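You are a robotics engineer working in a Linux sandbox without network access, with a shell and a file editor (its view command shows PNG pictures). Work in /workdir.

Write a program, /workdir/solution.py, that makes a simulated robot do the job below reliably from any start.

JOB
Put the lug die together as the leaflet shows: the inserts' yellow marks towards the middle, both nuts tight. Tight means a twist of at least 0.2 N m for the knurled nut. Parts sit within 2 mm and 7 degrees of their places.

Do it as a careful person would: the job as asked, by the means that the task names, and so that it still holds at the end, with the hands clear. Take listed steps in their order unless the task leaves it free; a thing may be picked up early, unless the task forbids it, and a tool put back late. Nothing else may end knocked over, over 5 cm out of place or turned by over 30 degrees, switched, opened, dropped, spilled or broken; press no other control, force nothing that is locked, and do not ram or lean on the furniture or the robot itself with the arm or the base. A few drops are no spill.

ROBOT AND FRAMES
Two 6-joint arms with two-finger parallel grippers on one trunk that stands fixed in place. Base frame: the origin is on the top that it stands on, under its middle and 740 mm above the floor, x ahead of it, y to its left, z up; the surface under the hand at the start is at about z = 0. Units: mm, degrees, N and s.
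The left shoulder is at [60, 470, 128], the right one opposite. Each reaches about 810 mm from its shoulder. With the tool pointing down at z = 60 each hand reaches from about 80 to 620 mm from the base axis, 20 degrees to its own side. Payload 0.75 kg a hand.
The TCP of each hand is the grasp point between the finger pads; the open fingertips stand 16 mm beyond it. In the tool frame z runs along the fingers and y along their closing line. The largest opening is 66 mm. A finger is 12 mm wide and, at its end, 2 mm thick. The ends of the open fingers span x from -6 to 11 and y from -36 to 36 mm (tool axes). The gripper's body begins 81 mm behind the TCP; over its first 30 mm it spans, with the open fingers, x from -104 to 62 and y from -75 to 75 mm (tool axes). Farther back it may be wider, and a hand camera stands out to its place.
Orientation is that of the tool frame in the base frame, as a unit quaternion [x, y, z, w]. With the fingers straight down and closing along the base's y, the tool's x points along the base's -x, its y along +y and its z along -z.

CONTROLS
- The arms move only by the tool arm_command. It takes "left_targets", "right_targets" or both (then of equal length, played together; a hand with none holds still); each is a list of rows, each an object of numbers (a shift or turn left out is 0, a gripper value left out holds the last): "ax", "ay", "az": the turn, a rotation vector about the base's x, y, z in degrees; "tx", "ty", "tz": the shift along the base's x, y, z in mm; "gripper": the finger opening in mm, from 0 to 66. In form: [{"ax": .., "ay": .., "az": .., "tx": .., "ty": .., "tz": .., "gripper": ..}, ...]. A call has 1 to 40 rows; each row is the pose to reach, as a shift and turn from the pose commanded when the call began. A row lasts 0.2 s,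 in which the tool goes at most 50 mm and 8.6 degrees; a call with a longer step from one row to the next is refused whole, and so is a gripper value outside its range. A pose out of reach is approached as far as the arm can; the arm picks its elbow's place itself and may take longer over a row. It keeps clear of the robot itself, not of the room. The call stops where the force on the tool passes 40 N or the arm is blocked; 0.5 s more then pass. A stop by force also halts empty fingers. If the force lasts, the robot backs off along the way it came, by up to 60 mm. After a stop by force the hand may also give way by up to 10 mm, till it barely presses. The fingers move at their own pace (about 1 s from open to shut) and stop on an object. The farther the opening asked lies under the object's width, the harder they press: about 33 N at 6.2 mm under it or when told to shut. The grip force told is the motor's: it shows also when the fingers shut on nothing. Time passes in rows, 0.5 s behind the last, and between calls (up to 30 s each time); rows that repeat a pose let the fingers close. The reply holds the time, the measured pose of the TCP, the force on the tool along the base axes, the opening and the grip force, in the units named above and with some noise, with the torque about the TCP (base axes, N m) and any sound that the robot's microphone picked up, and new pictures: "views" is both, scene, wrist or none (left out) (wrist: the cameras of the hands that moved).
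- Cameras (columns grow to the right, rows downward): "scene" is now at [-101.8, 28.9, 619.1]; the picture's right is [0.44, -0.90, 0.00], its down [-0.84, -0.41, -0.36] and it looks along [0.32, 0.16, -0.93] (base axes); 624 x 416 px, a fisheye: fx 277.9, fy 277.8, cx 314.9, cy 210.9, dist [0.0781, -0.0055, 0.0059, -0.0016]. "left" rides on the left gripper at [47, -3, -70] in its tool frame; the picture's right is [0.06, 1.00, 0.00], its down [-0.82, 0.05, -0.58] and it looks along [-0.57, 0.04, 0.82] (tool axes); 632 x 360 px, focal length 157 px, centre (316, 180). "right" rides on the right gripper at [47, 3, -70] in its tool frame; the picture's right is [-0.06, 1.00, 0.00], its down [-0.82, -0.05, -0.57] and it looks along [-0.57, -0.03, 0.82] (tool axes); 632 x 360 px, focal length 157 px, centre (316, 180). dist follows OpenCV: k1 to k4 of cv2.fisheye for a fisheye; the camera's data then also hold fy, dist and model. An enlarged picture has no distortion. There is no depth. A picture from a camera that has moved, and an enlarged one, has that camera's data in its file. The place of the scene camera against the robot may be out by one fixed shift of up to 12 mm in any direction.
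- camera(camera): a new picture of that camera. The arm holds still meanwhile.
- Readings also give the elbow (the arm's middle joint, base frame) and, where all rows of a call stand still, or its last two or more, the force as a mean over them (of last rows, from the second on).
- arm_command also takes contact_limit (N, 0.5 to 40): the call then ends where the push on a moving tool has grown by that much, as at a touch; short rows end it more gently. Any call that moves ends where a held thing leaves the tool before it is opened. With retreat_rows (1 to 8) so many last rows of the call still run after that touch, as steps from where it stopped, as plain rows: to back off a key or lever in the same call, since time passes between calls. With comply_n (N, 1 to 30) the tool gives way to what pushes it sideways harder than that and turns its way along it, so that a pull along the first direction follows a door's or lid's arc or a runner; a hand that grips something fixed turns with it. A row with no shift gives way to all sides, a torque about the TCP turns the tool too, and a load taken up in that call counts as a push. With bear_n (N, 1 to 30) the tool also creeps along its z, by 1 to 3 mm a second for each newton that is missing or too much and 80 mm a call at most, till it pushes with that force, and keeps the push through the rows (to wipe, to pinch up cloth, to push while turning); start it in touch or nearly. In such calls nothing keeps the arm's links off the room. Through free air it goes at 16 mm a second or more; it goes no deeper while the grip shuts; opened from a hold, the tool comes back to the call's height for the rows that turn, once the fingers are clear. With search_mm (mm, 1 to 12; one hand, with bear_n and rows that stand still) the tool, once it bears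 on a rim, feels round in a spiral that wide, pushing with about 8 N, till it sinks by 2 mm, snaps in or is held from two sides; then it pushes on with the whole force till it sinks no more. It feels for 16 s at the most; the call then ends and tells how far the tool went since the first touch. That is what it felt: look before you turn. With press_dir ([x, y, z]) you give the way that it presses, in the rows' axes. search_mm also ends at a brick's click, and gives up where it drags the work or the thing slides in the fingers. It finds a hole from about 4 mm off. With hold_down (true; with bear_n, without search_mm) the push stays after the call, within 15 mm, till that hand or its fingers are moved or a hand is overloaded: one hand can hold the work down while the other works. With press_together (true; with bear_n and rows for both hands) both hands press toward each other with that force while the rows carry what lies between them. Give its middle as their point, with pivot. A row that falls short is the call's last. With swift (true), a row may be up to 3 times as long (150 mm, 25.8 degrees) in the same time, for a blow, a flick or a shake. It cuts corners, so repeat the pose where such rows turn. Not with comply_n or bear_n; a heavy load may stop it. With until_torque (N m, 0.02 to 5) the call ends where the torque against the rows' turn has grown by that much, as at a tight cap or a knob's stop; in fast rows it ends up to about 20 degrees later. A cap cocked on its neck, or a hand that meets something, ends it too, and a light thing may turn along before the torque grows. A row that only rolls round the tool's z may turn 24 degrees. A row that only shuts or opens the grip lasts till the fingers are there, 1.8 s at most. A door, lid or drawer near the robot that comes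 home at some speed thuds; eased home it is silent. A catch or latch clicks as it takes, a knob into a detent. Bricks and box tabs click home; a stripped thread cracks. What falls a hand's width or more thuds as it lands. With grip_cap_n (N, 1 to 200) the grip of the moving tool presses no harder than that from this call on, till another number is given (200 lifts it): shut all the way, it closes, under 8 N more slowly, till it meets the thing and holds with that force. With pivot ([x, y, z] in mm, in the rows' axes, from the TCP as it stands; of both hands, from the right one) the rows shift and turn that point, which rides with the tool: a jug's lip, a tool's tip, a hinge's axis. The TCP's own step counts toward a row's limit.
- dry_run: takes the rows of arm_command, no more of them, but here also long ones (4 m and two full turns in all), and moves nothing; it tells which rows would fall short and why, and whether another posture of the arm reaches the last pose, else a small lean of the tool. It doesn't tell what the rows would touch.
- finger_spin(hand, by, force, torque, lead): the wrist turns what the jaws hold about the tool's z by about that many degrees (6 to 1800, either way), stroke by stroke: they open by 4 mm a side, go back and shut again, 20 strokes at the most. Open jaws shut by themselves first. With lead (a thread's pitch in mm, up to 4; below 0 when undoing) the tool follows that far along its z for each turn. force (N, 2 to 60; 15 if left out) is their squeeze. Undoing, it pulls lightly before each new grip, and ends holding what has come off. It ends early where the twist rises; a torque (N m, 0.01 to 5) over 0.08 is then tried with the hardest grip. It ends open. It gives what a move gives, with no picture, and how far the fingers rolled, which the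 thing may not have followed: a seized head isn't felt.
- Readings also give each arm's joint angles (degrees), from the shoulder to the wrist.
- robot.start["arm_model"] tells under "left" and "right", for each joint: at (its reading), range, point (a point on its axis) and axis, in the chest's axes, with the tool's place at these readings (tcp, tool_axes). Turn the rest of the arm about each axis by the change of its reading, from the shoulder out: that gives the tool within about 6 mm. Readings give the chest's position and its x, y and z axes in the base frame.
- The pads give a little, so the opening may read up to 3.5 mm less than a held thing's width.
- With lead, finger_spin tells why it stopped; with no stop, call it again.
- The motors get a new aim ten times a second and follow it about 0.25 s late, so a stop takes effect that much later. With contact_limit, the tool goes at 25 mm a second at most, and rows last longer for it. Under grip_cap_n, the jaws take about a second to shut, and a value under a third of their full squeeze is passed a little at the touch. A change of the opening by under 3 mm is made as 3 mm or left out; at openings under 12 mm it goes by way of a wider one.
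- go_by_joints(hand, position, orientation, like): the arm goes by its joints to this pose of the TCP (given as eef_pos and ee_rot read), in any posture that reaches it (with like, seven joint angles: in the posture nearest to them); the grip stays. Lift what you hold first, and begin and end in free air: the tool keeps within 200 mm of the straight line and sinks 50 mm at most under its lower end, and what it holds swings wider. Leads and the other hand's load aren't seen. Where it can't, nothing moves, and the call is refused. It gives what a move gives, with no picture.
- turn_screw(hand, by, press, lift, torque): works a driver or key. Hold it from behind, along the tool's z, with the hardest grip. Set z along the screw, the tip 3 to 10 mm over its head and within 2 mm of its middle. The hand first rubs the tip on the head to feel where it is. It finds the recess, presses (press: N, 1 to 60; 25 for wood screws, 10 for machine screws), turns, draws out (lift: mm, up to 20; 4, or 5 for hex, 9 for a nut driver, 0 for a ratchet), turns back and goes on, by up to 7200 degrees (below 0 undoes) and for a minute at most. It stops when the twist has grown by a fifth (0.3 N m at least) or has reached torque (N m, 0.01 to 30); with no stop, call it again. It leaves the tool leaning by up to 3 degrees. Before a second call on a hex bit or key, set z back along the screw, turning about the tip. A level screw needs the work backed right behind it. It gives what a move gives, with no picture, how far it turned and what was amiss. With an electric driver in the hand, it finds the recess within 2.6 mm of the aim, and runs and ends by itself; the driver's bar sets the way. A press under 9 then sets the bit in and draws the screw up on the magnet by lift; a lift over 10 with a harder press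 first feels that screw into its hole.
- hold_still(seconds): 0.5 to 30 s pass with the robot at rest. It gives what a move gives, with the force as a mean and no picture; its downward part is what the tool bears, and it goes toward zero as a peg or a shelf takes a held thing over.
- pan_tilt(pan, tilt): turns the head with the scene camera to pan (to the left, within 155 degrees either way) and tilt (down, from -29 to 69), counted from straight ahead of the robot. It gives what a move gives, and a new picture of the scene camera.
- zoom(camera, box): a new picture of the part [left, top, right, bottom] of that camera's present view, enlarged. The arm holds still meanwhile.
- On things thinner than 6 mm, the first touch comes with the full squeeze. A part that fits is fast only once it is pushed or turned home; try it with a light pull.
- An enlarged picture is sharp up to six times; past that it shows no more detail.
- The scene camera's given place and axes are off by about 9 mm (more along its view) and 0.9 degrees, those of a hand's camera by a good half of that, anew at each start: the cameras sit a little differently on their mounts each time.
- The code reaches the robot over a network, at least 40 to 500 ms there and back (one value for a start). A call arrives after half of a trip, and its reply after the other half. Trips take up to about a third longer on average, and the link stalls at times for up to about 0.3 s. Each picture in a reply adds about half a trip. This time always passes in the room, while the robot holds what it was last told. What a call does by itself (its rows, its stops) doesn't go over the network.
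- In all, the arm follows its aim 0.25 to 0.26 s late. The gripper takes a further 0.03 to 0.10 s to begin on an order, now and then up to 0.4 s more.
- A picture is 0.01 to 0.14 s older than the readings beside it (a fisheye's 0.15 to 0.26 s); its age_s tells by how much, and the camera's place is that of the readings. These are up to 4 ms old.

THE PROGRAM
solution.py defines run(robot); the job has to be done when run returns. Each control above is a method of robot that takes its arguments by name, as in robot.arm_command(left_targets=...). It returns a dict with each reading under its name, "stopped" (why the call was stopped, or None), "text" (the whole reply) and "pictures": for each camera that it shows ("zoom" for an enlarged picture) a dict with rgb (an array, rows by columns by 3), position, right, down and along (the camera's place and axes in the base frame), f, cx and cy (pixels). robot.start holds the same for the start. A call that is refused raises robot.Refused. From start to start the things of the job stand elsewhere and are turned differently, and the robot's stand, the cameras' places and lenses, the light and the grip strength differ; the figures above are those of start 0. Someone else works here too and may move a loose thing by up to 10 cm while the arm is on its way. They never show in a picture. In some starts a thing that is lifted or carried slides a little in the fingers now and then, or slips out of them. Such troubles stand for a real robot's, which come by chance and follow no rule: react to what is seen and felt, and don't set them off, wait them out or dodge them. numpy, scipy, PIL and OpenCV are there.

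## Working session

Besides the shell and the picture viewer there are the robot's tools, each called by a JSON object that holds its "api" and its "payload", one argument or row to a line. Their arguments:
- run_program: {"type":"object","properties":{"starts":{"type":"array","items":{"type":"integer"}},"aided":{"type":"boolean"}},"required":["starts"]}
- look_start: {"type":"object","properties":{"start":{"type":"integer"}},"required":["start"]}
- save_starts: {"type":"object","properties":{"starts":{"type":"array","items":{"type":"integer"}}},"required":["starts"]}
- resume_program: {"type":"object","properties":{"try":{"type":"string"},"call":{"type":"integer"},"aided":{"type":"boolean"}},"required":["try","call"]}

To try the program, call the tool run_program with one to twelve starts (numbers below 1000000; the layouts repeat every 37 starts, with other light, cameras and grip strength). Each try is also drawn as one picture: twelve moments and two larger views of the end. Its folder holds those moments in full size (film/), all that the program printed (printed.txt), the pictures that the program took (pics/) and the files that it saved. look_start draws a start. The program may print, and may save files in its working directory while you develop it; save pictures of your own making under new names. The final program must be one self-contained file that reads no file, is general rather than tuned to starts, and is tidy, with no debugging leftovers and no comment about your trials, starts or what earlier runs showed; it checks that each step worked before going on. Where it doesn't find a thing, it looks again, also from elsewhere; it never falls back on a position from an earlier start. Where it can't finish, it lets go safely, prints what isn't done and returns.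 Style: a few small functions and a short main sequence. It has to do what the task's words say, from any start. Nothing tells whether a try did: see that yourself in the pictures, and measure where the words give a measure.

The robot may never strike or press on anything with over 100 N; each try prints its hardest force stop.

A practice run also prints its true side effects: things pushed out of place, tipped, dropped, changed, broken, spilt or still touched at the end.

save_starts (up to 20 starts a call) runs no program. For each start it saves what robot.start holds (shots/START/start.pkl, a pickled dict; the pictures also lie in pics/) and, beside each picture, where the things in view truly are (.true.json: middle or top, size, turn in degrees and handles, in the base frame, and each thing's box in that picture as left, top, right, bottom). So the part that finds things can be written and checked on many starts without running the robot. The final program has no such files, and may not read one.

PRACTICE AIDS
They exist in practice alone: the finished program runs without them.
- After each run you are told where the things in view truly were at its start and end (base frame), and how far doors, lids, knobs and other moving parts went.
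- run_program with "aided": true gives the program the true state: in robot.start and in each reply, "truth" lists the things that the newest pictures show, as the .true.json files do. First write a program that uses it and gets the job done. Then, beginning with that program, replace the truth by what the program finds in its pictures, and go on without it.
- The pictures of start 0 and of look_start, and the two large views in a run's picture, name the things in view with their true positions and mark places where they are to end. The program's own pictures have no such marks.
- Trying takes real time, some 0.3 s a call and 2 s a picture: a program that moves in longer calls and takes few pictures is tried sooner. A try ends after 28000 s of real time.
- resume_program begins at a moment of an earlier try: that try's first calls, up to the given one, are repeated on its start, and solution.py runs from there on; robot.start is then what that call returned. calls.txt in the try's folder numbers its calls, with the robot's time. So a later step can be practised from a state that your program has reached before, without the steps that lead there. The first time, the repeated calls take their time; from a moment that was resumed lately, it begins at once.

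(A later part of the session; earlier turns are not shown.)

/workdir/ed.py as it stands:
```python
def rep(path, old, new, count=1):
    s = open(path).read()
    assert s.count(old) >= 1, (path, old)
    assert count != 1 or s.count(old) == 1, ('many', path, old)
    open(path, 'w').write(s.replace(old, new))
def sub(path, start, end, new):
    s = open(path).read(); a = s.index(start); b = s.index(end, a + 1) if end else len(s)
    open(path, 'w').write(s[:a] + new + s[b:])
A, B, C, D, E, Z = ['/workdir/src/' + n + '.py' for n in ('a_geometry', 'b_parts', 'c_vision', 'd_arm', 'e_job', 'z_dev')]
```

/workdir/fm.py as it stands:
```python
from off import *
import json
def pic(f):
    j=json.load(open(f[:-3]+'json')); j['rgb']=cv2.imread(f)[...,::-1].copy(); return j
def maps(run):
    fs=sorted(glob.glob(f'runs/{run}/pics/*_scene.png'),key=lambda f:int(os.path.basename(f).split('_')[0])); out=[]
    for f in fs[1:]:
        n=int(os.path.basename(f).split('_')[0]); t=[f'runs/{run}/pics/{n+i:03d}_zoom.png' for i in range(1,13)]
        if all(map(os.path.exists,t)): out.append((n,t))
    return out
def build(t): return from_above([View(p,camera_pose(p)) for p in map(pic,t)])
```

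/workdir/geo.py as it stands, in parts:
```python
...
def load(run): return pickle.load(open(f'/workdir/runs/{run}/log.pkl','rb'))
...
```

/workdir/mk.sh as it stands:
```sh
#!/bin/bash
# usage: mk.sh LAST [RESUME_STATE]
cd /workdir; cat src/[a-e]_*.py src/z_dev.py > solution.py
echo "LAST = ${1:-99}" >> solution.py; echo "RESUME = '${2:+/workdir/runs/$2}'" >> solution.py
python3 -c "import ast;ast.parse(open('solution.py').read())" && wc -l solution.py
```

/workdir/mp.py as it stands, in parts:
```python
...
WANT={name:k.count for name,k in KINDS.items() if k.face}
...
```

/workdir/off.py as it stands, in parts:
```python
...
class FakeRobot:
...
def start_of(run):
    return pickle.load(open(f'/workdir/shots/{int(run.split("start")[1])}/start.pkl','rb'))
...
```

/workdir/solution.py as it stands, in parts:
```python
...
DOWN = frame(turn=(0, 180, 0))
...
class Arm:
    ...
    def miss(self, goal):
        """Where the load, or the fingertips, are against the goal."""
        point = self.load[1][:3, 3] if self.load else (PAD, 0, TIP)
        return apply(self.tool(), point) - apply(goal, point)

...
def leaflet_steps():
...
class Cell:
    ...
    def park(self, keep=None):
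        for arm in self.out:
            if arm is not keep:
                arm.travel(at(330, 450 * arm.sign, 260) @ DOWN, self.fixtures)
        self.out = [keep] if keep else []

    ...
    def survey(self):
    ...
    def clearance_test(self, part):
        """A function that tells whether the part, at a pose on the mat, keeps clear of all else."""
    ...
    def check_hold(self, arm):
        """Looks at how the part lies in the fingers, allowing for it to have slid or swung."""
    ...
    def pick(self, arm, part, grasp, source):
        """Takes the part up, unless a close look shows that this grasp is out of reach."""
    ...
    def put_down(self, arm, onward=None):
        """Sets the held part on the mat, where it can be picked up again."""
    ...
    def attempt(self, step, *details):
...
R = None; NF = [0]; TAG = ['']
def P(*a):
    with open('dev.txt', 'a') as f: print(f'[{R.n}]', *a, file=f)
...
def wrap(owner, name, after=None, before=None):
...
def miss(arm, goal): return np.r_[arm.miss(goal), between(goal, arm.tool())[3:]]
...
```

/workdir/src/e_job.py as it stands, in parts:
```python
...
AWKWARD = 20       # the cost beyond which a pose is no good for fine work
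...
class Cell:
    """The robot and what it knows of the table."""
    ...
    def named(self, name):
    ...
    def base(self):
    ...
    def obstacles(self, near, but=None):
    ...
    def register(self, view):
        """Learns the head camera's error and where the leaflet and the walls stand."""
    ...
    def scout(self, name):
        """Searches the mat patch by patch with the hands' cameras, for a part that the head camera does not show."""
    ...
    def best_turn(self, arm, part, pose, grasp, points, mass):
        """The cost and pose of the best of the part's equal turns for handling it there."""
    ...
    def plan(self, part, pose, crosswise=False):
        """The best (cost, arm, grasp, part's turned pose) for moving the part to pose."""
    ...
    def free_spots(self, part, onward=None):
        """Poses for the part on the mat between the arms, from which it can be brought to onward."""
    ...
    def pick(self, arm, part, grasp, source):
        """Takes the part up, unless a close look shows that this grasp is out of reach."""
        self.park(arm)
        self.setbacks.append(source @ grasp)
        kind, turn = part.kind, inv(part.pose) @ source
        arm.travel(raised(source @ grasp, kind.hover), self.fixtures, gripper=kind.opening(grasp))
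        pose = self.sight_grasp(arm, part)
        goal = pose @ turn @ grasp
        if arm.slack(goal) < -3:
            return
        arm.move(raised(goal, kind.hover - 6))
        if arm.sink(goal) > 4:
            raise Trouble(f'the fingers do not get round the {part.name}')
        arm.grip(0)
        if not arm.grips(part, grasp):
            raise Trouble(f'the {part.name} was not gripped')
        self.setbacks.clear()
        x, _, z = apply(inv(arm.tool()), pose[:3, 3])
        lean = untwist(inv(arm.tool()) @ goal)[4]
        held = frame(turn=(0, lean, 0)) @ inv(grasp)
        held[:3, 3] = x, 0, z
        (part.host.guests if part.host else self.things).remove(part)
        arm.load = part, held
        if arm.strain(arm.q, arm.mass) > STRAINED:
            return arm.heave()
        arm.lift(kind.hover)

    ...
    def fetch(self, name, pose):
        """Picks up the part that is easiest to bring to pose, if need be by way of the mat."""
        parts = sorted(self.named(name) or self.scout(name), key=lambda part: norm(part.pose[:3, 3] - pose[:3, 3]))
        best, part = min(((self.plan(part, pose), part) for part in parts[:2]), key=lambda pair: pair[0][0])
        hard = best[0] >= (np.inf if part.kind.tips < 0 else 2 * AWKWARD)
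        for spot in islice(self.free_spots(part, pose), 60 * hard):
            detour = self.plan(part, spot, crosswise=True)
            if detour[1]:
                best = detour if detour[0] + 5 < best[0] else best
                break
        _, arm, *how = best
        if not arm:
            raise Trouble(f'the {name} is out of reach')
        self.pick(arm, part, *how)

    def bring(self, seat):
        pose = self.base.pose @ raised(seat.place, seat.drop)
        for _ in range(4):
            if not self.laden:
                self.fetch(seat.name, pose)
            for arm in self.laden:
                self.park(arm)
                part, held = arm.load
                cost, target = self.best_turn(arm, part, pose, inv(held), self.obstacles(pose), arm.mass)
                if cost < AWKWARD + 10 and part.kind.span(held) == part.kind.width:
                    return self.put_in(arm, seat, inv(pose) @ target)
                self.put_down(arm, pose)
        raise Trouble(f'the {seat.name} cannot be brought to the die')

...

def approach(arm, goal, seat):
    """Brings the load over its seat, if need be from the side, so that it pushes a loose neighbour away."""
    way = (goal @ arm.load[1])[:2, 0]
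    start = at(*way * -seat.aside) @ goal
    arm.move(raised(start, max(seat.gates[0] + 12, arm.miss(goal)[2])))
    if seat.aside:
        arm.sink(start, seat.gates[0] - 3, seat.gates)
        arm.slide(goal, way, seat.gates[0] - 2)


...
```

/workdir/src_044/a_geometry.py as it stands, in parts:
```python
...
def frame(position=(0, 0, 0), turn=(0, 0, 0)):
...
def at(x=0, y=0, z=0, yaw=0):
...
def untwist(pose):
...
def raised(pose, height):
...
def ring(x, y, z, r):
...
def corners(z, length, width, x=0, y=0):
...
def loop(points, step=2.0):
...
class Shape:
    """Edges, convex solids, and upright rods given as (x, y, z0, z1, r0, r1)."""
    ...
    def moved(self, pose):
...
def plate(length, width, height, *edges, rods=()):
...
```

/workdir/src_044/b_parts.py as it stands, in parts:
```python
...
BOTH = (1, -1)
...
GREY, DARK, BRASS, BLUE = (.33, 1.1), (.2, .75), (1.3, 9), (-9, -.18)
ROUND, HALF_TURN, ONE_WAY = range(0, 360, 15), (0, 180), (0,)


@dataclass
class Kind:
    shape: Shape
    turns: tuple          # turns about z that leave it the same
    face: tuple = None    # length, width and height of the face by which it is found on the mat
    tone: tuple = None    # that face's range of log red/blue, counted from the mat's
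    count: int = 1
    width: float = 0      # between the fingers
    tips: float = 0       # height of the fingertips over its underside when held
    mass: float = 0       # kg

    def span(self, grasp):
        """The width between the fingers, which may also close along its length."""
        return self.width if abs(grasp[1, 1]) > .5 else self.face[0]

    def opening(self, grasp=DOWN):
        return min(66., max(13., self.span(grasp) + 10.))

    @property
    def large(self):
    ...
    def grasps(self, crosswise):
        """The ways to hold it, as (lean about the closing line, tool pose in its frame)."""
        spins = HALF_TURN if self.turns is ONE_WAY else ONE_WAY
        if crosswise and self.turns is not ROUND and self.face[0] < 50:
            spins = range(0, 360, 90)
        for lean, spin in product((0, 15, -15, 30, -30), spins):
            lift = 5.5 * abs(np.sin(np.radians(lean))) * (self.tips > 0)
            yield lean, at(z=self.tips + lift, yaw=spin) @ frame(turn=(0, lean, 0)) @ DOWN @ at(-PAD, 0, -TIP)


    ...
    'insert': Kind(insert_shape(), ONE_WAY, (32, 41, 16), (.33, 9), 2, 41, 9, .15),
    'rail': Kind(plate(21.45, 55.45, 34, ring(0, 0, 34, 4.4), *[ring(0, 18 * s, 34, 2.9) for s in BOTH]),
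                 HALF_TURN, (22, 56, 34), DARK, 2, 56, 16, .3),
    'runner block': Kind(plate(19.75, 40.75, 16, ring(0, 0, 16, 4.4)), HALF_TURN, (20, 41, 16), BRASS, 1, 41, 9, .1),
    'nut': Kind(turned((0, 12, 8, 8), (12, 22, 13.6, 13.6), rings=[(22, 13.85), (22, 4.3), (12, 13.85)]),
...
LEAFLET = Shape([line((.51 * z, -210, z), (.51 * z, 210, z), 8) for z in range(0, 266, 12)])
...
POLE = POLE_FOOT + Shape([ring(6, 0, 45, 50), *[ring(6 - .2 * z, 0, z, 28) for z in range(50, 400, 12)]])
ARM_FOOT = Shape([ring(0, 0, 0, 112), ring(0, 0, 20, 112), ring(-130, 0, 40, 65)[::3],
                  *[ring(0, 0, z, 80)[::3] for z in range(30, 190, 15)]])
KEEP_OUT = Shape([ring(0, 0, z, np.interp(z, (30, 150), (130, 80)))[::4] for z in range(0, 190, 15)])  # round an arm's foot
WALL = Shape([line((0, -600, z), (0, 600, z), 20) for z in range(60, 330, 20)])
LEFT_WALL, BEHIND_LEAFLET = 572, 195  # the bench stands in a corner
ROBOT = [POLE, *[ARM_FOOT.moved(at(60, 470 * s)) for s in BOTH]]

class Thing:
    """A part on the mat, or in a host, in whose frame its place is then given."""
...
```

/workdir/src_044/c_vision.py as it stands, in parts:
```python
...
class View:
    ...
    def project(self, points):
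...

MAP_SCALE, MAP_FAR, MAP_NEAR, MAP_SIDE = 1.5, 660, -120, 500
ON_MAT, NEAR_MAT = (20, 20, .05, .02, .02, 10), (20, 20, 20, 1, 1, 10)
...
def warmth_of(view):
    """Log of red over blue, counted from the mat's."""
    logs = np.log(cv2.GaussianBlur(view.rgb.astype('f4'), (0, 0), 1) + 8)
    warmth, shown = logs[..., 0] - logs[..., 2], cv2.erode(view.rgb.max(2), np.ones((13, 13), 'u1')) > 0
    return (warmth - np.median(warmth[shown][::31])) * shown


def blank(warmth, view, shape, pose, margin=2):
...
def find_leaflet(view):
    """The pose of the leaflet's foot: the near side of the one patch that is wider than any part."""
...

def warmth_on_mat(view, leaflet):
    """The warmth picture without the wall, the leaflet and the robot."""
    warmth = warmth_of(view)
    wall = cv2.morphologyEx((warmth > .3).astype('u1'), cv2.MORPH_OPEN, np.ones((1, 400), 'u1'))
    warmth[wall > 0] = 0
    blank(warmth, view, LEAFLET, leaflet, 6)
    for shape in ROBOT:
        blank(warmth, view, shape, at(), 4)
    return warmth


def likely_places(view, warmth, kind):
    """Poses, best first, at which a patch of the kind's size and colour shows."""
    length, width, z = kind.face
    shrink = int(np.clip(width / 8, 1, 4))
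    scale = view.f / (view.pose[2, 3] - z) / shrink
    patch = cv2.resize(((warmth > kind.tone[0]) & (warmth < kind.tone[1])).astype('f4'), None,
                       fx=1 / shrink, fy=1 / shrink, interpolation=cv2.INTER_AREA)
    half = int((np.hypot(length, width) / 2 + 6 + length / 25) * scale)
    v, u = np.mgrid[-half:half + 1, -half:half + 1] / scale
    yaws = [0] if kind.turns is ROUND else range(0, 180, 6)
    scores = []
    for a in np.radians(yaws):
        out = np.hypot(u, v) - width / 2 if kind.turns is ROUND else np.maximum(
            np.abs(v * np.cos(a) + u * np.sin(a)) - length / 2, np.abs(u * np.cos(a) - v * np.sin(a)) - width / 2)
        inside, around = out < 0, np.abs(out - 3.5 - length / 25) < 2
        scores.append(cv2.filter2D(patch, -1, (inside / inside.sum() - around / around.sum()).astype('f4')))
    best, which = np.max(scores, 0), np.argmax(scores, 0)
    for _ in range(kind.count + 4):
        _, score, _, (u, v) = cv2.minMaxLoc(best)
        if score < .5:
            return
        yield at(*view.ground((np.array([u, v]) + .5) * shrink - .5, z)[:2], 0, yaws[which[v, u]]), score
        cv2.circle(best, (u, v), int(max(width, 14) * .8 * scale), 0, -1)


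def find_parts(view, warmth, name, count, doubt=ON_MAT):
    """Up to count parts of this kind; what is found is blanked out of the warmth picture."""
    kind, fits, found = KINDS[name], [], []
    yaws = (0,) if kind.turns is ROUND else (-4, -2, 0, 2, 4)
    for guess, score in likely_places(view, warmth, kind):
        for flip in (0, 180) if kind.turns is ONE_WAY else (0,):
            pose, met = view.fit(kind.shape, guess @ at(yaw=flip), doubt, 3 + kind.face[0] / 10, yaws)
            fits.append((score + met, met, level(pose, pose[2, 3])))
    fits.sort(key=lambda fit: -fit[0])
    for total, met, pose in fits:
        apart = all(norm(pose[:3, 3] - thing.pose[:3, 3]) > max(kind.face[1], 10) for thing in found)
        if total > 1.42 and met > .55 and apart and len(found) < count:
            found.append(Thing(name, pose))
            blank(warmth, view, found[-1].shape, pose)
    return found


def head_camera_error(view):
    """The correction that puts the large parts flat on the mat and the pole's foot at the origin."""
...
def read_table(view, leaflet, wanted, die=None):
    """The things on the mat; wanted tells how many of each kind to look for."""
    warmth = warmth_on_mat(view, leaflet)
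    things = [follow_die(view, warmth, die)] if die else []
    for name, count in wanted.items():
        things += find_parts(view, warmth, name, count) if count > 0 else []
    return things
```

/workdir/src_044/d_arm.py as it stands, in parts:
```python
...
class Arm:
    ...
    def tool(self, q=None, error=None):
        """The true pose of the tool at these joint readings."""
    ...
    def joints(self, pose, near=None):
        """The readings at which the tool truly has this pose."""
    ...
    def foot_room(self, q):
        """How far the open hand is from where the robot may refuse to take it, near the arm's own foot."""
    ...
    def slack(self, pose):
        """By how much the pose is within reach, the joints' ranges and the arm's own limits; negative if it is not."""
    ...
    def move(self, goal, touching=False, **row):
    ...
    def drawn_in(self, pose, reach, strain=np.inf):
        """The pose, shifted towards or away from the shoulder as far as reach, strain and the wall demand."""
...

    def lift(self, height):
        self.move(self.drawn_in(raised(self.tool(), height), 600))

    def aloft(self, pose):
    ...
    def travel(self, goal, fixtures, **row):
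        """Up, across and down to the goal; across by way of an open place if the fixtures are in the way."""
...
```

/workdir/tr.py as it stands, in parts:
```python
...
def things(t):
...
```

```bash
cd /workdir; cat > e1.py <<'E'
from ed import *
# foot
sub(B, "ARM_FOOT = Shape(", "KEEP_OUT =", '''OCTAGON = [110 * np.array([np.cos(a), np.sin(a), 0]) for a in np.radians(np.arange(22.5, 360, 45))]
ARM_FOOT = [Shape([loop([corner + (0, 0, z) for corner in OCTAGON], 8) for z in (0, 8)]),
            Shape([ring(0, 0, z, 80)[::3] for z in range(30, 190, 15)]),
            Shape([loop(corners(z, 150, 120, -135), 15) for z in (0, 35, 70)])]
''')
rep(B, "ROBOT = [POLE, *[ARM_FOOT.moved(at(60, 470 * s)) for s in BOTH]]", "ROBOT = [POLE, *[piece.moved(at(60, 470 * s)) for piece in ARM_FOOT for s in BOTH]]")
sub(C, "def warmth_on_mat", "def likely_places", '''def warmth_on_mat(view, leaflet):
    """The warmth picture without the wall, the leaflet and the robot, which has nothing blue on it."""
    warmth = warmth_of(view)
    blue = np.minimum(warmth, 0)
    wall = cv2.morphologyEx((warmth > .3).astype('u1'), cv2.MORPH_OPEN, np.ones((1, 400), 'u1'))
    warmth[wall > 0] = 0
    for shape in ROBOT:
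        blank(warmth, view, shape, at(), 5)
    warmth = np.where(blue < 0, blue, warmth)
    blank(warmth, view, LEAFLET, leaflet, 6)
    return warmth


''')
rep(D, '''    def lift(self, height):
        self.move(self.drawn_in(raised(self.tool(), height), 600))
''', '''    def at_foot(self, pose):
        return norm(pose[:2, 3] - self.pivots[0, :2]) < 138

    def above(self, pose, height):
        """The pose raised; close to the arm's own foot, also drawn back along the fingers' lean."""
        return frame((*pose[:2, 2] * -40 * self.at_foot(pose), height)) @ pose

    def lift(self, height):
        self.move(self.drawn_in(self.above(self.tool(), height), 600))
''')
rep(E, "arm.travel(raised(source @ grasp, kind.hover), self.fixtures", "arm.travel(arm.above(source @ grasp, kind.hover), self.fixtures")
rep(E, "arm.move(raised(goal, kind.hover - 6))\n", "arm.move(arm.above(goal, kind.hover - 6))\n        if arm.at_foot(goal):\n            arm.move(raised(goal, 4))\n")
# fallen rail
rep(B, "ROUND, HALF_TURN, ONE_WAY = range(0, 360, 15), (0, 180), (0,)\n", """ROUND, HALF_TURN, ONE_WAY = range(0, 360, 15), (0, 180), (0,)
RAIL = plate(21.45, 55.45, 34, ring(0, 0, 34, 4.4), *[ring(0, 18 * s, 34, 2.9) for s in BOTH])
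ON_ITS_SIDE = [frame((-17 * s, 0, 11), (0, 90 * s, 0)) for s in BOTH]  # a rail's frame in that of a fallen rail
""")
rep(B, """    'rail': Kind(plate(21.45, 55.45, 34, ring(0, 0, 34, 4.4), *[ring(0, 18 * s, 34, 2.9) for s in BOTH]),
                 HALF_TURN, (22, 56, 34), DARK, 2, 56, 16, .3),
""", """    'rail': Kind(RAIL, HALF_TURN, (22, 56, 34), DARK, 2, 56, 16, .3),
    'fallen rail': Kind(plate(33.45, 55.45, 22), HALF_TURN, (34, 56, 22), DARK, 0, 56, 4.5, .3, (45, -45)),
""")
rep(B, "    mass: float = 0       # kg\n", "    mass: float = 0       # kg\n    leans: tuple = (0, 15, -15, 30, -30)\n")
rep(B, "product((0, 15, -15, 30, -30), spins)", "product(self.leans, spins)")
rep(C, """        things += find_parts(view, warmth, name, count) if count > 0 else []
    return things
""", """        things += find_parts(view, warmth, name, count)
    return things + find_parts(view, warmth, 'fallen rail', wanted['rail'] - [thing.name for thing in things].count('rail'))
""")
rep(C, "    for guess, score in likely_places(view, warmth, kind):", "    for guess, score in likely_places(view, warmth, kind) if count > 0 else ():")
rep(E, """        arm.load = part, held
        if arm.strain""", """        arm.load = righted(held) if part.name == 'fallen rail' else (part, held)
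        if arm.strain""")
rep(E, '''        parts = sorted(self.named(name) or self.scout(name), key=lambda part: norm(part.pose[:3, 3] - pose[:3, 3]))
        best, part = min(((self.plan(part, pose), part) for part in parts[:2]), key=lambda pair: pair[0][0])
        hard = best[0] >= (np.inf if part.kind.tips < 0 else 2 * AWKWARD)
''', '''        fallen = self.named('fallen ' + name)
        parts = sorted(fallen or self.named(name) or self.scout(name), key=lambda part: norm(part.pose[:3, 3] - pose[:3, 3]))
        pose = parts[0].pose if fallen else pose
        best, part = min(((self.plan(part, pose), part) for part in parts[:2]), key=lambda pair: pair[0][0])
        hard = not fallen and best[0] >= (np.inf if part.kind.tips < 0 else 2 * AWKWARD)
''')
rep(E, "if cost < AWKWARD + 10 and part.kind.span(held) == part.kind.width:", "if cost < AWKWARD + 10 and part.kind.span(held) == part.kind.width and held[2, 2] < -.8:")
rep(E, '''def approach(arm, goal, seat):''', '''def righted(held):
    """A fallen rail in a leaning hand, as a load that stands upright once the hand leans the other way."""
    return Thing('rail', at()), min((held @ side for side in ON_ITS_SIDE), key=lambda pose: pose[2, 2])


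def approach(arm, goal, seat):''')
E
python3 e1.py
cat > a6.py <<'E'
from fm import *
from mp import WANT
ims=[]
for run,idx in (('044_start27',(0,1,2,3)),('044_start34',(0,1,2,3,4,5,6))):
    ms=maps(run); e=None
    for k in idx:
        v=build(ms[k][1])
        if e is None: e=head_camera_error(v); v.pose=e@v.pose; leaf=find_leaflet(v)
        else: v.pose=e@v.pose
        W=dict(WANT)
        if run.endswith('34') and k: W['rail']=1
        th=read_table(v,leaf,W)
        print(run,ms[k][0],len(th),[(t.name,*untwist(t.pose)[[0,1,5]].round().astype(int).tolist()) for t in th if 'rail' in t.name or 'spring' in t.name],flush=True)
        if k in (1,2):
            w=warmth_on_mat(v,leaf); ims.append(cv2.resize(np.clip(128+w*120,0,255).astype('u1'),None,fx=.5,fy=.5,interpolation=cv2.INTER_AREA))
cv2.imwrite('t.png',np.vstack([np.hstack(ims[:2]),np.hstack(ims[2:])]))
E
python3 a6.py
```

```text
044_start27 8 15 [('rail', 345, 47, 13), ('rail', 122, 132, 31), ('spring', 209, -64, 0), ('spring', 124, -374, 0)]
044_start27 21 15 [('rail', 122, 135, 31), ('rail', 345, 50, 13), ('spring', 209, -60, 0), ('spring', 125, -370, 0)]
044_start27 34 15 [('rail', 121, 129, 31), ('rail', 343, 43, 13), ('spring', 207, -67, 0), ('spring', 123, -377, 0)]
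044_start27 614 10 []
044_start34 155 15 [('rail', 411, 211, 83), ('rail', 380, -159, 34), ('spring', 452, -204, 0), ('spring', 188, -389, 0)]
044_start34 257 14 [('spring', 452, -204, 0), ('spring', 188, -389, 0), ('fallen rail', 352, -176, 29)]
044_start34 270 14 [('rail', -113, 362, 0), ('spring', 448, -205, 0), ('spring', 185, -390, 0)]
044_start34 283 14 [('rail', -112, -315, 0), ('spring', 456, -204, 0), ('spring', 191, -389, 0)]
044_start34 309 14 [('spring', 452, -204, 0), ('spring', 188, -389, 0), ('fallen rail', 352, -176, 29)]
044_start34 322 14 [('rail', -113, 362, 0), ('spring', 448, -205, 0), ('spring', 185, -390, 0)]
044_start34 335 14 [('rail', -112, -316, 0), ('spring', 456, -204, 0), ('spring', 191, -389, 0)]
```

View /workdir/t.png

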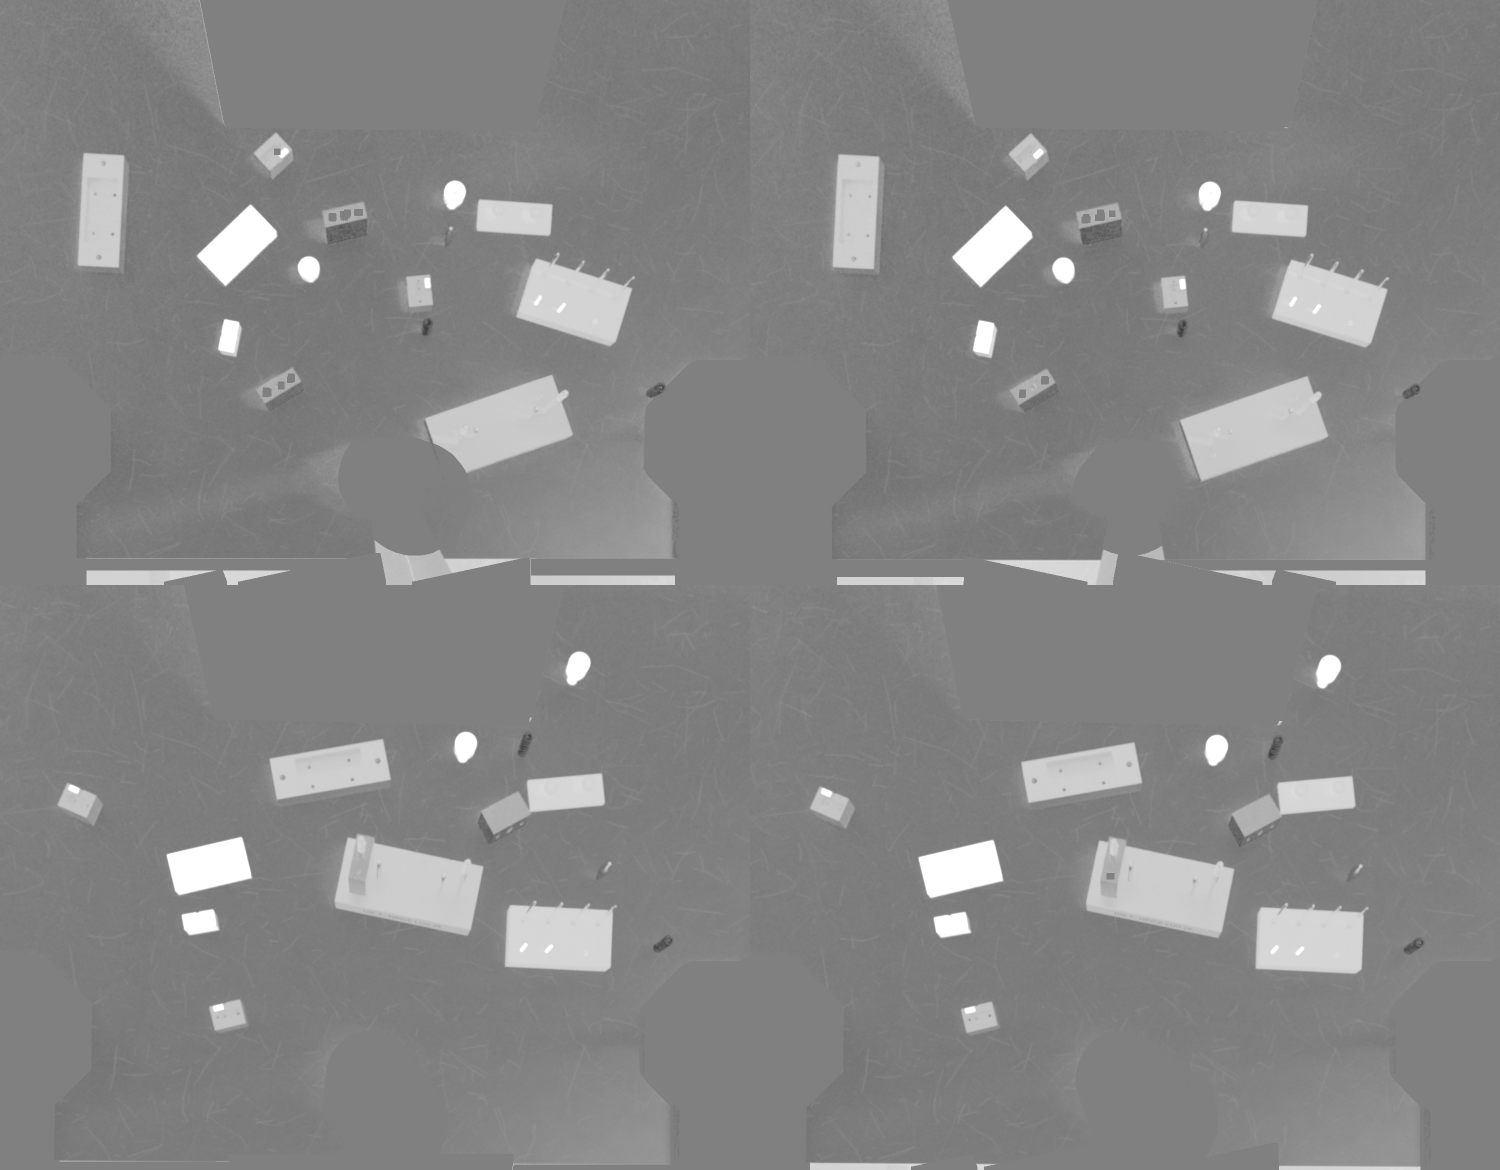

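```bash
cd /workdir; cat > e2.py <<'E'
from ed import *
rep(C, """    warmth, shown = logs[..., 0] - logs[..., 2], cv2.erode(view.rgb.max(2), np.ones((13, 13), 'u1')) > 0
""", """    shown = cv2.erode(cv2.dilate(view.rgb.max(2), np.ones((15, 15), 'u1')), np.ones((27, 27), 'u1')) > 0
    warmth = logs[..., 0] - logs[..., 2]
""")
rep(C, """    blank(warmth, view, LEAFLET, leaflet, 6)
    return warmth""", """    blank(warmth, view, LEAFLET, leaflet, 6)
    warmth[int(view.project((MAT_NEAR, 0, 0))[1]):] = 0
    return warmth""")
rep(C, "MAP_SCALE, MAP_FAR, MAP_NEAR, MAP_SIDE = 1.5, 660, -120, 500", "MAP_SCALE, MAP_FAR, MAP_NEAR, MAP_SIDE, MAT_NEAR = 1.5, 660, -120, 500, -80")
rep(C, '"""The warmth picture without the wall, the leaflet and the robot, which has nothing blue on it."""', '"""The warmth picture of the mat alone, without the leaflet and the robot, which has nothing blue on it."""')
E
python3 e2.py; python3 a6.py; (time python3 t1.py) 2>&1 | cut -c1-60 | awk '$2!=15'; cat > a7.py <<'E'
from fm import *
from mp import *
S=start_of('start27'); cell=Cell(FakeRobot(S)); v=build(maps('044_start27')[0][1]); cell.register(v); cell.things=read_table(v,cell.leaflet,WANT)
sp=[t for t in cell.named('spring') if t.pose[1,3]<-300][0]
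for s in (1,-1):
    pose=cell.base.pose@at(40.5*s,0,43); c,arm,g,src=cell.plan(sp,pose)
    print(c,arm and (arm.side,np.degrees(np.arcsin(g[0,2])),arm.joints(src@g),arm.foot_room(arm.joints(src@g)),arm.slack(src@g)))
for spot in islice(cell.free_spots(sp,pose),3):
    c,arm,g,src=cell.plan(sp,spot,True); print(spot[:2,3],c,arm and (arm.side,np.degrees(np.arcsin(g[0,2])),arm.joints(src@g)))
print(cell.arms[1].limits)
S=start_of('start34'); cell=Cell(FakeRobot(S)); ms=maps('044_start34'); v=build(ms[0][1]); cell.register(v); v=build(ms[1][1]); v.pose=cell.head_error@v.pose
cell.things=read_table(v,cell.leaflet,dict(WANT,rail=1)); f=cell.named('fallen rail')[0]
c,arm,g,src=cell.plan(f,f.pose); print(c,arm and (arm.side,np.degrees(np.arcsin(g[0,2])),arm.joints(src@g)))
if arm:
    cell.things.remove(f); arm.load=righted(inv(g)); part,held=arm.load; print(held); t=time.time()
    for k,spot in enumerate(cell.free_spots(part,cell.base.pose@at(63,0,17))):
        cost,pose=cell.best_turn(arm,part,spot,inv(held),cell.obstacles(spot),.3)
        if cost<AWKWARD: print(k,spot[:2,3],cost,arm.joints(pose@inv(held)),time.time()-t); break
E
python3 a7.py
```

```text
044_start27 8 15 [('rail', 345, 47, 13), ('rail', 122, 132, 31), ('spring', 209, -64, 0), ('spring', 124, -374, 0)]
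044_start27 21 15 [('rail', 345, 50, 13), ('rail', 122, 135, 31), ('spring', 209, -60, 0), ('spring', 125, -370, 0)]
044_start27 34 15 [('rail', 343, 43, 13), ('rail', 121, 129, 31), ('spring', 207, -67, 0), ('spring', 123, -377, 0)]
044_start27 614 11 [('rail', 100, -227, 109)]
044_start34 155 15 [('rail', 411, 211, 83), ('rail', 380, -159, 34), ('spring', 452, -204, 0), ('spring', 188, -389, 0)]
044_start34 257 14 [('spring', 452, -204, 0), ('spring', 188, -389, 0), ('fallen rail', 352, -176, 29)]
044_start34 270 14 [('spring', 448, -205, 0), ('spring', 185, -390, 0), ('fallen rail', 349, -177, 29)]
044_start34 283 14 [('spring', 456, -204, 0), ('spring', 191, -389, 0), ('fallen rail', 356, -175, 29)]
044_start34 309 14 [('spring', 452, -204, 0), ('spring', 188, -389, 0), ('fallen rail', 352, -176, 29)]
044_start34 322 14 [('spring', 448, -205, 0), ('spring', 185, -390, 0), ('fallen rail', 349, -177, 29)]
044_start34 335 14 [('spring', 456, -204, 0), ('spring', 191, -389, 0), ('fallen rail', 356, -176, 29)]

real	3m56.197s
user	7m17.200s
sys	0m3.727s
51.02384580146472 ('right', np.float64(-29.999999999999993), array([ 58.16,  -5.06, 145.09,  -0.98,  70.  ,  -1.29]), np.float64(-3.5628993747708932), np.float64(3.4371006252291068))
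50.56378889180606 ('right', np.float64(-29.999999999999993), array([ 58.16,  -5.06, 145.09,  -0.98,  70.  ,  -1.29]), np.float64(-3.5628993747708932), np.float64(3.4371006252291068))
[85.  0.] 50.71239459193603 ('right', np.float64(-29.999999999999993), array([ 58.16,  -5.06, 145.09,  -0.98,  70.  ,  -1.29]))
[100.   0.] 50.72705441718741 ('right', np.float64(-29.999999999999993), array([ 58.16,  -5.06, 145.09,  -0.98,  70.  ,  -1.29]))
[115.   0.] 50.730462423799054 ('right', np.float64(-29.999999999999993), array([ 58.16,  -5.06, 145.09,  -0.98,  70.  ,  -1.29]))
[[-175.  175.]
 [-104.   70.]
 [   2.  178.]
 [-175.  175.]
 [-105.  126.]
 [-175.  175.]]
21.56672270248297 ('right', np.float64(45.00000000000001), array([  53.99,    9.73,  137.03, -116.36,   19.45,  135.93]))
[[ -0.71   0.     0.71 -10.87]
 [  0.     1.     0.     0.  ]
 [ -0.71   0.    -0.71  25.67]
 [  0.     0.     0.     1.  ]]
2 [100.   0.] 17.87163102155199 [ 72.56  56.21  48.93  30.33 108.58  43.49] 0.28798437118530273
```

```bash
cd /workdir; cat > x11.py <<'E'

wrap(Arm, 'move', lambda o, n, arm, goal, *a, **k: norm(arm.miss(goal)) > 4 and P('  move miss', arm.miss(goal), R.last[arm.side + '_wrist_force'], R.last['text'][:0]))
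def experiment(R):
    import dataclasses
    start = int(os.getcwd().split('start')[-1]); cell = Cell(R); cell.attempt(cell.survey); seats = leaflet_steps()
    try:
        if start % 37 == 27:
            cell.attempt(cell.calibrate, cell.arms[1])
            spring = min(cell.named('spring'), key=lambda t: t.pose[1, 3])
            _, arm, *how = cell.plan(spring, cell.base.pose @ at(40.5, 0, 43))
            cell.pick(arm, spring, *how); arm.travel(raised(at(250, -250) @ inv(arm.load[1]), 60), cell.fixtures); cell.check_hold(arm); cell.put_down(arm)
        else:
            for arm in cell.arms: cell.attempt(cell.calibrate, arm)
            best = []
            for rail in cell.named('rail'):
                rail.kind = dataclasses.replace(rail.kind, leans=(45, -45), tips=10.3)
                best.append((cell.plan(rail, rail.pose), rail))
            (_, arm, *how), rail = min(best, key=lambda b: b[0][0])
            cell.pick(arm, rail, *how)
            arm.load = Thing('fallen rail', at()), min((arm.load[1] @ inv(side) for side in ON_ITS_SIDE), key=lambda pose: pose[2, 2])
            rng = np.random.default_rng(start); part = arm.load[0]; clear = cell.clearance_test(part)
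            cell.free_spots = lambda *a: (s for s in (at(rng.uniform(150, 430), rng.uniform(-280, 280), 0, rng.uniform(0, 180)) for _ in range(3000)) if clear(s))
            cell.put_down(arm); del cell.free_spots
            P('LAID DOWN', untwist(part.pose)); cell.survey()
            cell.attempt(cell.fill, seats[0])
    except Exception: P(traceback.format_exc()[-700:])
    cell.park()
E
./mk.sh 0; cat x11.py >> solution.py
```

```text
1678 solution.py
```

{"api": "run_program", "payload": {
  "starts": [27,64,101,200,201,202,203],
  "aided": true
}}

```text
start 27: the program ran to its end; ended at 165 s after 111 calls; force stops 0; side effects: none; picture: runs/048_start27/film.png
truly, at the start (base frame, mm): die base middle [73.0, -160.0, 43.0], turned -71.0 degrees; spacer rail middle [122.0, 131.0, 17.0], turned 31.0 degrees; spacer rail middle [345.0, 46.0, 17.0], turned -167.0 degrees; ejector plate middle [322.0, 192.0, 5.0], turned -46.0 degrees; ejector pin middle [279.0, -223.0, 32.0], turned -107.0 degrees; ejector pin middle [269.0, -254.0, 32.0], turned -107.0 degrees; return spring middle [209.0, -64.0, 12.0], turned -121.0 degrees; return spring middle [124.0, -374.0, 12.0], turned 83.0 degrees; holder plate middle [364.0, 372.0, 7.0], turned 177.0 degrees; runner block middle [195.0, 201.0, 8.0], turned 79.0 degrees; cavity insert middle [256.0, -54.0, 8.0], turned -84.0 degrees; cavity insert middle [442.0, 142.0, 8.0], turned -137.0 degrees; sprue cone middle [329.0, -93.0, 15.0], turned 63.0 degrees; washer middle [365.0, -160.0, 15.0], turned -94.0 degrees; washer middle [362.0, -210.0, 15.0], turned -94.0 degrees; knurled nut middle [283.0, 94.0, 11.0], turned -148.0 degrees
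truly, at the end (base frame, mm): die base middle [73.0, -160.0, 43.0], turned -71.0 degrees; spacer rail middle [122.0, 131.0, 17.0], turned 31.0 degrees; spacer rail middle [345.0, 46.0, 17.0], turned -167.0 degrees; ejector plate middle [322.0, 192.0, 5.0], turned -46.0 degrees; ejector pin middle [279.0, -223.0, 32.0], turned -107.0 degrees; ejector pin middle [269.0, -254.0, 32.0], turned -107.0 degrees; ejector pin middle [259.0, -286.0, 32.0], turned -107.0 degrees; ejector pin middle [249.0, -317.0, 32.0], turned -107.0 degrees; return spring middle [83.0, -4.0, 12.0], turned 11.0 degrees; holder plate middle [364.0, 372.0, 7.0], turned 177.0 degrees; runner block middle [195.0, 201.0, 8.0], turned 79.0 degrees; cavity insert middle [256.0, -54.0, 8.0], turned -84.0 degrees; cavity insert middle [442.0, 142.0, 8.0], turned -137.0 degrees; core pin middle [240.0, -211.0, 17.0], turned -107.0 degrees; core pin middle [231.0, -243.0, 17.0], turned -107.0 degrees; sprue cone middle [329.0, -93.0, 15.0], turned 63.0 degrees

start 64: the program ran to its end; ended at 164 s after 97 calls; force stops 0; side effects: none; picture: runs/048_start64/film.png
truly, at the start (base frame, mm): die base middle [74.0, -160.0, 43.0], turned -71.0 degrees; spacer rail middle [122.0, 131.0, 17.0], turned 31.0 degrees; spacer rail middle [345.0, 46.0, 17.0], turned -167.0 degrees; ejector plate middle [322.0, 192.0, 5.0], turned -46.0 degrees; return spring middle [209.0, -64.0, 12.0], turned -121.0 degrees; return spring middle [125.0, -374.0, 12.0], turned 83.0 degrees; holder plate middle [364.0, 372.0, 7.0], turned 177.0 degrees; runner block middle [195.0, 201.0, 8.0], turned 79.0 degrees; cavity insert middle [256.0, -54.0, 8.0], turned -84.0 degrees; cavity insert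 middle [442.0, 142.0, 8.0], turned -137.0 degrees; sprue cone middle [329.0, -93.0, 15.0], turned 63.0 degrees; washer middle [365.0, -160.0, 15.0], turned -94.0 degrees; washer middle [362.0, -210.0, 15.0], turned -94.0 degrees; knurled nut middle [283.0, 94.0, 11.0], turned -148.0 degrees; knurled nut middle [384.0, -100.0, 11.0], turned -20.0 degrees; pin stand middle [245.0, -265.0, 7.0], turned -107.0 degrees
truly, at the end (base frame, mm): die base middle [74.0, -160.0, 43.0], turned -71.0 degrees; spacer rail middle [122.0, 131.0, 17.0], turned 31.0 degrees; spacer rail middle [345.0, 46.0, 17.0], turned -167.0 degrees; ejector plate middle [322.0, 192.0, 5.0], turned -46.0 degrees; ejector pin middle [279.0, -223.0, 32.0], turned -107.0 degrees; ejector pin middle [269.0, -254.0, 32.0], turned -107.0 degrees; ejector pin middle [259.0, -286.0, 32.0], turned -107.0 degrees; ejector pin middle [249.0, -317.0, 32.0], turned -107.0 degrees; return spring middle [82.0, 1.0, 12.0], turned 21.0 degrees; holder plate middle [364.0, 372.0, 7.0], turned 177.0 degrees; runner block middle [195.0, 201.0, 8.0], turned 79.0 degrees; cavity insert middle [256.0, -54.0, 8.0], turned -84.0 degrees; cavity insert middle [442.0, 142.0, 8.0], turned -137.0 degrees; core pin middle [240.0, -211.0, 17.0], turned -107.0 degrees; core pin middle [231.0, -242.0, 17.0], turned -107.0 degrees; sprue cone middle [329.0, -93.0, 15.0], turned 63.0 degrees

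start 101: the program ran to its end; ended at 165 s after 96 calls; force stops 0; side effects: none; picture: runs/048_start101/film.png
truly, at the start (base frame, mm): die base middle [73.0, -160.0, 43.0], turned -71.0 degrees; spacer rail middle [122.0, 131.0, 17.0], turned 31.0 degrees; spacer rail middle [345.0, 46.0, 17.0], turned -167.0 degrees; ejector plate middle [322.0, 192.0, 5.0], turned -46.0 degrees; ejector pin middle [279.0, -223.0, 32.0], turned -107.0 degrees; ejector pin middle [269.0, -254.0, 32.0], turned -107.0 degrees; ejector pin middle [259.0, -286.0, 32.0], turned -107.0 degrees; ejector pin middle [249.0, -317.0, 32.0], turned -107.0 degrees; return spring middle [209.0, -64.0, 12.0], turned -121.0 degrees; return spring middle [124.0, -374.0, 12.0], turned 83.0 degrees; holder plate middle [364.0, 372.0, 7.0], turned 177.0 degrees; runner block middle [195.0, 201.0, 8.0], turned 79.0 degrees; cavity insert middle [256.0, -54.0, 8.0], turned -84.0 degrees; cavity insert middle [442.0, 142.0, 8.0], turned -137.0 degrees; sprue cone middle [329.0, -93.0, 15.0], turned 63.0 degrees; washer middle [365.0, -160.0, 15.0], turned -94.0 degrees
truly, at the end (base frame, mm): die base middle [73.0, -160.0, 43.0], turned -71.0 degrees; spacer rail middle [122.0, 131.0, 17.0], turned 31.0 degrees; spacer rail middle [345.0, 46.0, 17.0], turned -167.0 degrees; ejector plate middle [322.0, 192.0, 5.0], turned -46.0 degrees; ejector pin middle [279.0, -223.0, 32.0], turned -107.0 degrees; ejector pin middle [269.0, -254.0, 32.0], turned -107.0 degrees; ejector pin middle [259.0, -286.0, 32.0], turned -107.0 degrees; ejector pin middle [249.0, -317.0, 32.0], turned -107.0 degrees; return spring middle [209.0, -64.0, 12.0], turned -121.0 degrees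; return spring middle [84.0, 4.0, 12.0], turned 23.0 degrees; holder plate middle [364.0, 372.0, 7.0], turned 177.0 degrees; runner block middle [195.0, 201.0, 8.0], turned 79.0 degrees; cavity insert middle [256.0, -54.0, 8.0], turned -84.0 degrees; cavity insert middle [442.0, 142.0, 8.0], turned -137.0 degrees; core pin middle [240.0, -211.0, 17.0], turned -107.0 degrees; core pin middle [231.0, -243.0, 17.0], turned -107.0 degrees

start 200: the program ran to its end; ended at 482 s after 260 calls; force stops 0; side effects: none; picture: runs/048_start200/film.png
truly, at the start (base frame, mm): die base middle [206.0, -17.0, 43.0], turned -79.0 degrees; spacer rail middle [-21.0, 139.0, 17.0], turned 149.0 degrees; spacer rail middle [349.0, 365.0, 17.0], turned 168.0 degrees; ejector plate middle [368.0, 10.0, 5.0], turned -174.0 degrees; return spring middle [300.0, -87.0, 12.0], turned 91.0 degrees; return spring middle [183.0, -153.0, 12.0], turned 101.0 degrees; holder plate middle [409.0, 272.0, 7.0], turned 3.0 degrees; runner block middle [196.0, 255.0, 8.0], turned -180.0 degrees; cavity insert middle [135.0, 144.0, 8.0], turned 142.0 degrees; cavity insert middle [301.0, 143.0, 8.0], turned -135.0 degrees; sprue cone middle [230.0, -162.0, 15.0], turned -129.0 degrees; washer middle [259.0, -289.0, 15.0], turned -86.0 degrees; washer middle [263.0, -339.0, 15.0], turned -86.0 degrees; knurled nut middle [348.0, -187.0, 11.0], turned -59.0 degrees; knurled nut middle [42.0, -97.0, 11.0], turned -175.0 degrees; die leaflet middle [535.0, 0.0, 133.0], turned -90.0 degrees
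truly, at the end (base frame, mm): die base middle [206.0, -17.0, 43.0], turned -79.0 degrees; spacer rail middle [84.0, -1.0, 17.0], turned 1.0 degrees; spacer rail middle [193.0, 44.0, 35.0], turned 101.0 degrees; ejector plate middle [368.0, 10.0, 5.0], turned -174.0 degrees; return spring middle [300.0, -87.0, 12.0], turned 91.0 degrees; return spring middle [183.0, -153.0, 12.0], turned 101.0 degrees; holder plate middle [409.0, 272.0, 7.0], turned 3.0 degrees; runner block middle [196.0, 255.0, 8.0], turned -180.0 degrees; cavity insert middle [135.0, 144.0, 8.0], turned 142.0 degrees; cavity insert middle [301.0, 143.0, 8.0], turned -135.0 degrees; sprue cone middle [230.0, -162.0, 15.0], turned -129.0 degrees; washer middle [259.0, -289.0, 15.0], turned -86.0 degrees; washer middle [263.0, -339.0, 15.0], turned -86.0 degrees; knurled nut middle [348.0, -187.0, 11.0], turned -59.0 degrees; knurled nut middle [42.0, -97.0, 11.0], turned -175.0 degrees; washer rest middle [261.0, -314.0, 8.0], turned -86.0 degrees

start 201: the program ran to its end; ended at 398 s after 254 calls; force stops 0; side effects: none; picture: runs/048_start201/film.png
truly, at the start (base frame, mm): die base middle [256.0, 0.0, 43.0], turned -90.0 degrees; spacer rail middle [377.0, 180.0, 17.0], turned -141.0 degrees; spacer rail middle [336.0, 288.0, 17.0], turned -166.0 degrees; ejector plate middle [350.0, 62.0, 5.0], turned 94.0 degrees; ejector pin middle [153.0, -136.0, 32.0], turned -104.0 degrees; ejector pin middle [146.0, -168.0, 32.0], turned -104.0 degrees; ejector pin middle [138.0, -200.0, 32.0], turned -104.0 degrees; return spring middle [377.0, -177.0, 12.0], turned 104.0 degrees; return spring middle [248.0, 143.0, 12.0], turned -143.0 degrees; holder plate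 middle [426.0, -19.0, 7.0], turned 91.0 degrees; runner block middle [218.0, 279.0, 8.0], turned -114.0 degrees; cavity insert middle [176.0, 12.0, 8.0], turned -19.0 degrees; cavity insert middle [159.0, 347.0, 8.0], turned -163.0 degrees; sprue cone middle [365.0, -118.0, 15.0], turned -57.0 degrees; washer middle [354.0, -271.0, 15.0], turned -68.0 degrees; washer middle [373.0, -317.0, 15.0], turned -68.0 degrees
truly, at the end (base frame, mm): die base middle [256.0, 0.0, 43.0], turned -90.0 degrees; spacer rail middle [256.0, 63.0, 35.0], turned 90.0 degrees; spacer rail middle [86.0, -2.0, 17.0], turned 2.0 degrees; ejector plate middle [350.0, 62.0, 5.0], turned 94.0 degrees; return spring middle [377.0, -177.0, 12.0], turned 104.0 degrees; holder plate middle [426.0, -19.0, 7.0], turned 91.0 degrees; runner block middle [218.0, 279.0, 8.0], turned -114.0 degrees; cavity insert middle [176.0, 12.0, 8.0], turned -19.0 degrees; cavity insert middle [159.0, 347.0, 8.0], turned -163.0 degrees; sprue cone middle [365.0, -118.0, 15.0], turned -57.0 degrees; washer middle [354.0, -271.0, 15.0], turned -68.0 degrees; washer middle [373.0, -317.0, 15.0], turned -68.0 degrees; knurled nut middle [210.0, -362.0, 11.0], turned 106.0 degrees; knurled nut middle [312.0, -407.0, 11.0], turned 101.0 degrees; washer rest middle [364.0, -294.0, 8.0], turned -68.0 degrees; cam middle [344.0, -697.0, 15.0], turned 0.0 degrees

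start 202: the program ran to its end; ended at 206 s after 106 calls; force stops 0; side effects: none; picture: runs/048_start202/film.png
truly, at the start (base frame, mm): die base middle [222.0, 39.0, 43.0], turned -90.0 degrees; spacer rail middle [330.0, 99.0, 17.0], turned 95.0 degrees; spacer rail middle [177.0, 375.0, 17.0], turned -90.0 degrees; ejector plate middle [260.0, 226.0, 5.0], turned 58.0 degrees; ejector pin middle [106.0, -253.0, 32.0], turned -93.0 degrees; ejector pin middle [104.0, -286.0, 32.0], turned -93.0 degrees; ejector pin middle [103.0, -319.0, 32.0], turned -93.0 degrees; return spring middle [346.0, 147.0, 12.0], turned -11.0 degrees; holder plate middle [335.0, -37.0, 7.0], turned -90.0 degrees; runner block middle [127.0, 142.0, 8.0], turned -168.0 degrees; cavity insert middle [39.0, 281.0, 8.0], turned 24.0 degrees; cavity insert middle [448.0, 309.0, 8.0], turned 91.0 degrees; washer middle [279.0, -246.0, 15.0], turned -88.0 degrees; washer middle [281.0, -296.0, 15.0], turned -88.0 degrees; knurled nut middle [402.0, 45.0, 11.0], turned -56.0 degrees; knurled nut middle [402.0, -5.0, 11.0], turned -166.0 degrees
truly, at the end (base frame, mm): die base middle [222.0, 39.0, 43.0], turned -90.0 degrees; spacer rail middle [382.0, 91.0, 17.0], turned 96.0 degrees; spacer rail middle [177.0, 375.0, 17.0], turned -90.0 degrees; ejector plate middle [260.0, 226.0, 5.0], turned 58.0 degrees; return spring middle [346.0, 147.0, 12.0], turned -11.0 degrees; holder plate middle [335.0, -37.0, 7.0], turned -90.0 degrees; runner block middle [127.0, 142.0, 8.0], turned -168.0 degrees; cavity insert middle [39.0, 281.0, 8.0], turned 24.0 degrees; cavity insert middle [448.0, 309.0, 8.0], turned 91.0 degrees; washer middle [279.0, -246.0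, 15.0], turned -88.0 degrees; washer middle [281.0, -296.0, 15.0], turned -88.0 degrees; knurled nut middle [402.0, 45.0, 11.0], turned -56.0 degrees; knurled nut middle [402.0, -5.0, 11.0], turned -166.0 degrees; washer rest middle [280.0, -271.0, 8.0], turned -88.0 degrees; cam middle [294.0, -696.0, 15.0], turned 0.0 degrees; door plate middle [366.0, -696.0, 15.0], turned -90.0 degrees

start 203: the program ran to its end; ended at 416 s after 260 calls; force stops 0; side effects: none; picture: runs/048_start203/film.png
truly, at the start (base frame, mm): die base middle [217.0, 16.0, 43.0], turned -80.0 degrees; spacer rail middle [263.0, -150.0, 17.0], turned 63.0 degrees; spacer rail middle [206.0, 316.0, 17.0], turned -4.0 degrees; ejector plate middle [293.0, 203.0, 5.0], turned 104.0 degrees; ejector pin middle [261.0, -242.0, 32.0], turned -85.0 degrees; ejector pin middle [264.0, -275.0, 32.0], turned -85.0 degrees; ejector pin middle [267.0, -307.0, 32.0], turned -85.0 degrees; ejector pin middle [270.0, -340.0, 32.0], turned -85.0 degrees; return spring middle [134.0, -193.0, 12.0], turned -105.0 degrees; return spring middle [64.0, -169.0, 12.0], turned -95.0 degrees; holder plate middle [358.0, -55.0, 7.0], turned -89.0 degrees; runner block middle [444.0, -20.0, 8.0], turned 19.0 degrees; cavity insert middle [20.0, 163.0, 8.0], turned -144.0 degrees; cavity insert middle [385.0, 81.0, 8.0], turned 13.0 degrees; core pin middle [221.0, -245.0, 17.0], turned -85.0 degrees; core pin middle [224.0, -278.0, 17.0], turned -85.0 degrees
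truly, at the end (base frame, mm): die base middle [217.0, 16.0, 43.0], turned -80.0 degrees; spacer rail middle [263.0, -150.0, 17.0], turned 63.0 degrees; spacer rail middle [206.0, 78.0, 35.0], turned -80.0 degrees; ejector plate middle [293.0, 203.0, 5.0], turned 104.0 degrees; ejector pin middle [261.0, -242.0, 32.0], turned -85.0 degrees; ejector pin middle [264.0, -275.0, 32.0], turned -85.0 degrees; ejector pin middle [267.0, -307.0, 32.0], turned -85.0 degrees; ejector pin middle [270.0, -340.0, 32.0], turned -85.0 degrees; holder plate middle [358.0, -55.0, 7.0], turned -89.0 degrees; runner block middle [444.0, -20.0, 8.0], turned 19.0 degrees; cavity insert middle [20.0, 163.0, 8.0], turned -144.0 degrees; cavity insert middle [385.0, 81.0, 8.0], turned 13.0 degrees; core pin middle [221.0, -245.0, 17.0], turned -85.0 degrees; core pin middle [224.0, -278.0, 17.0], turned -85.0 degrees; sprue cone middle [434.0, -164.0, 15.0], turned 5.0 degrees; washer middle [358.0, -192.0, 15.0], turned -105.0 degrees
```

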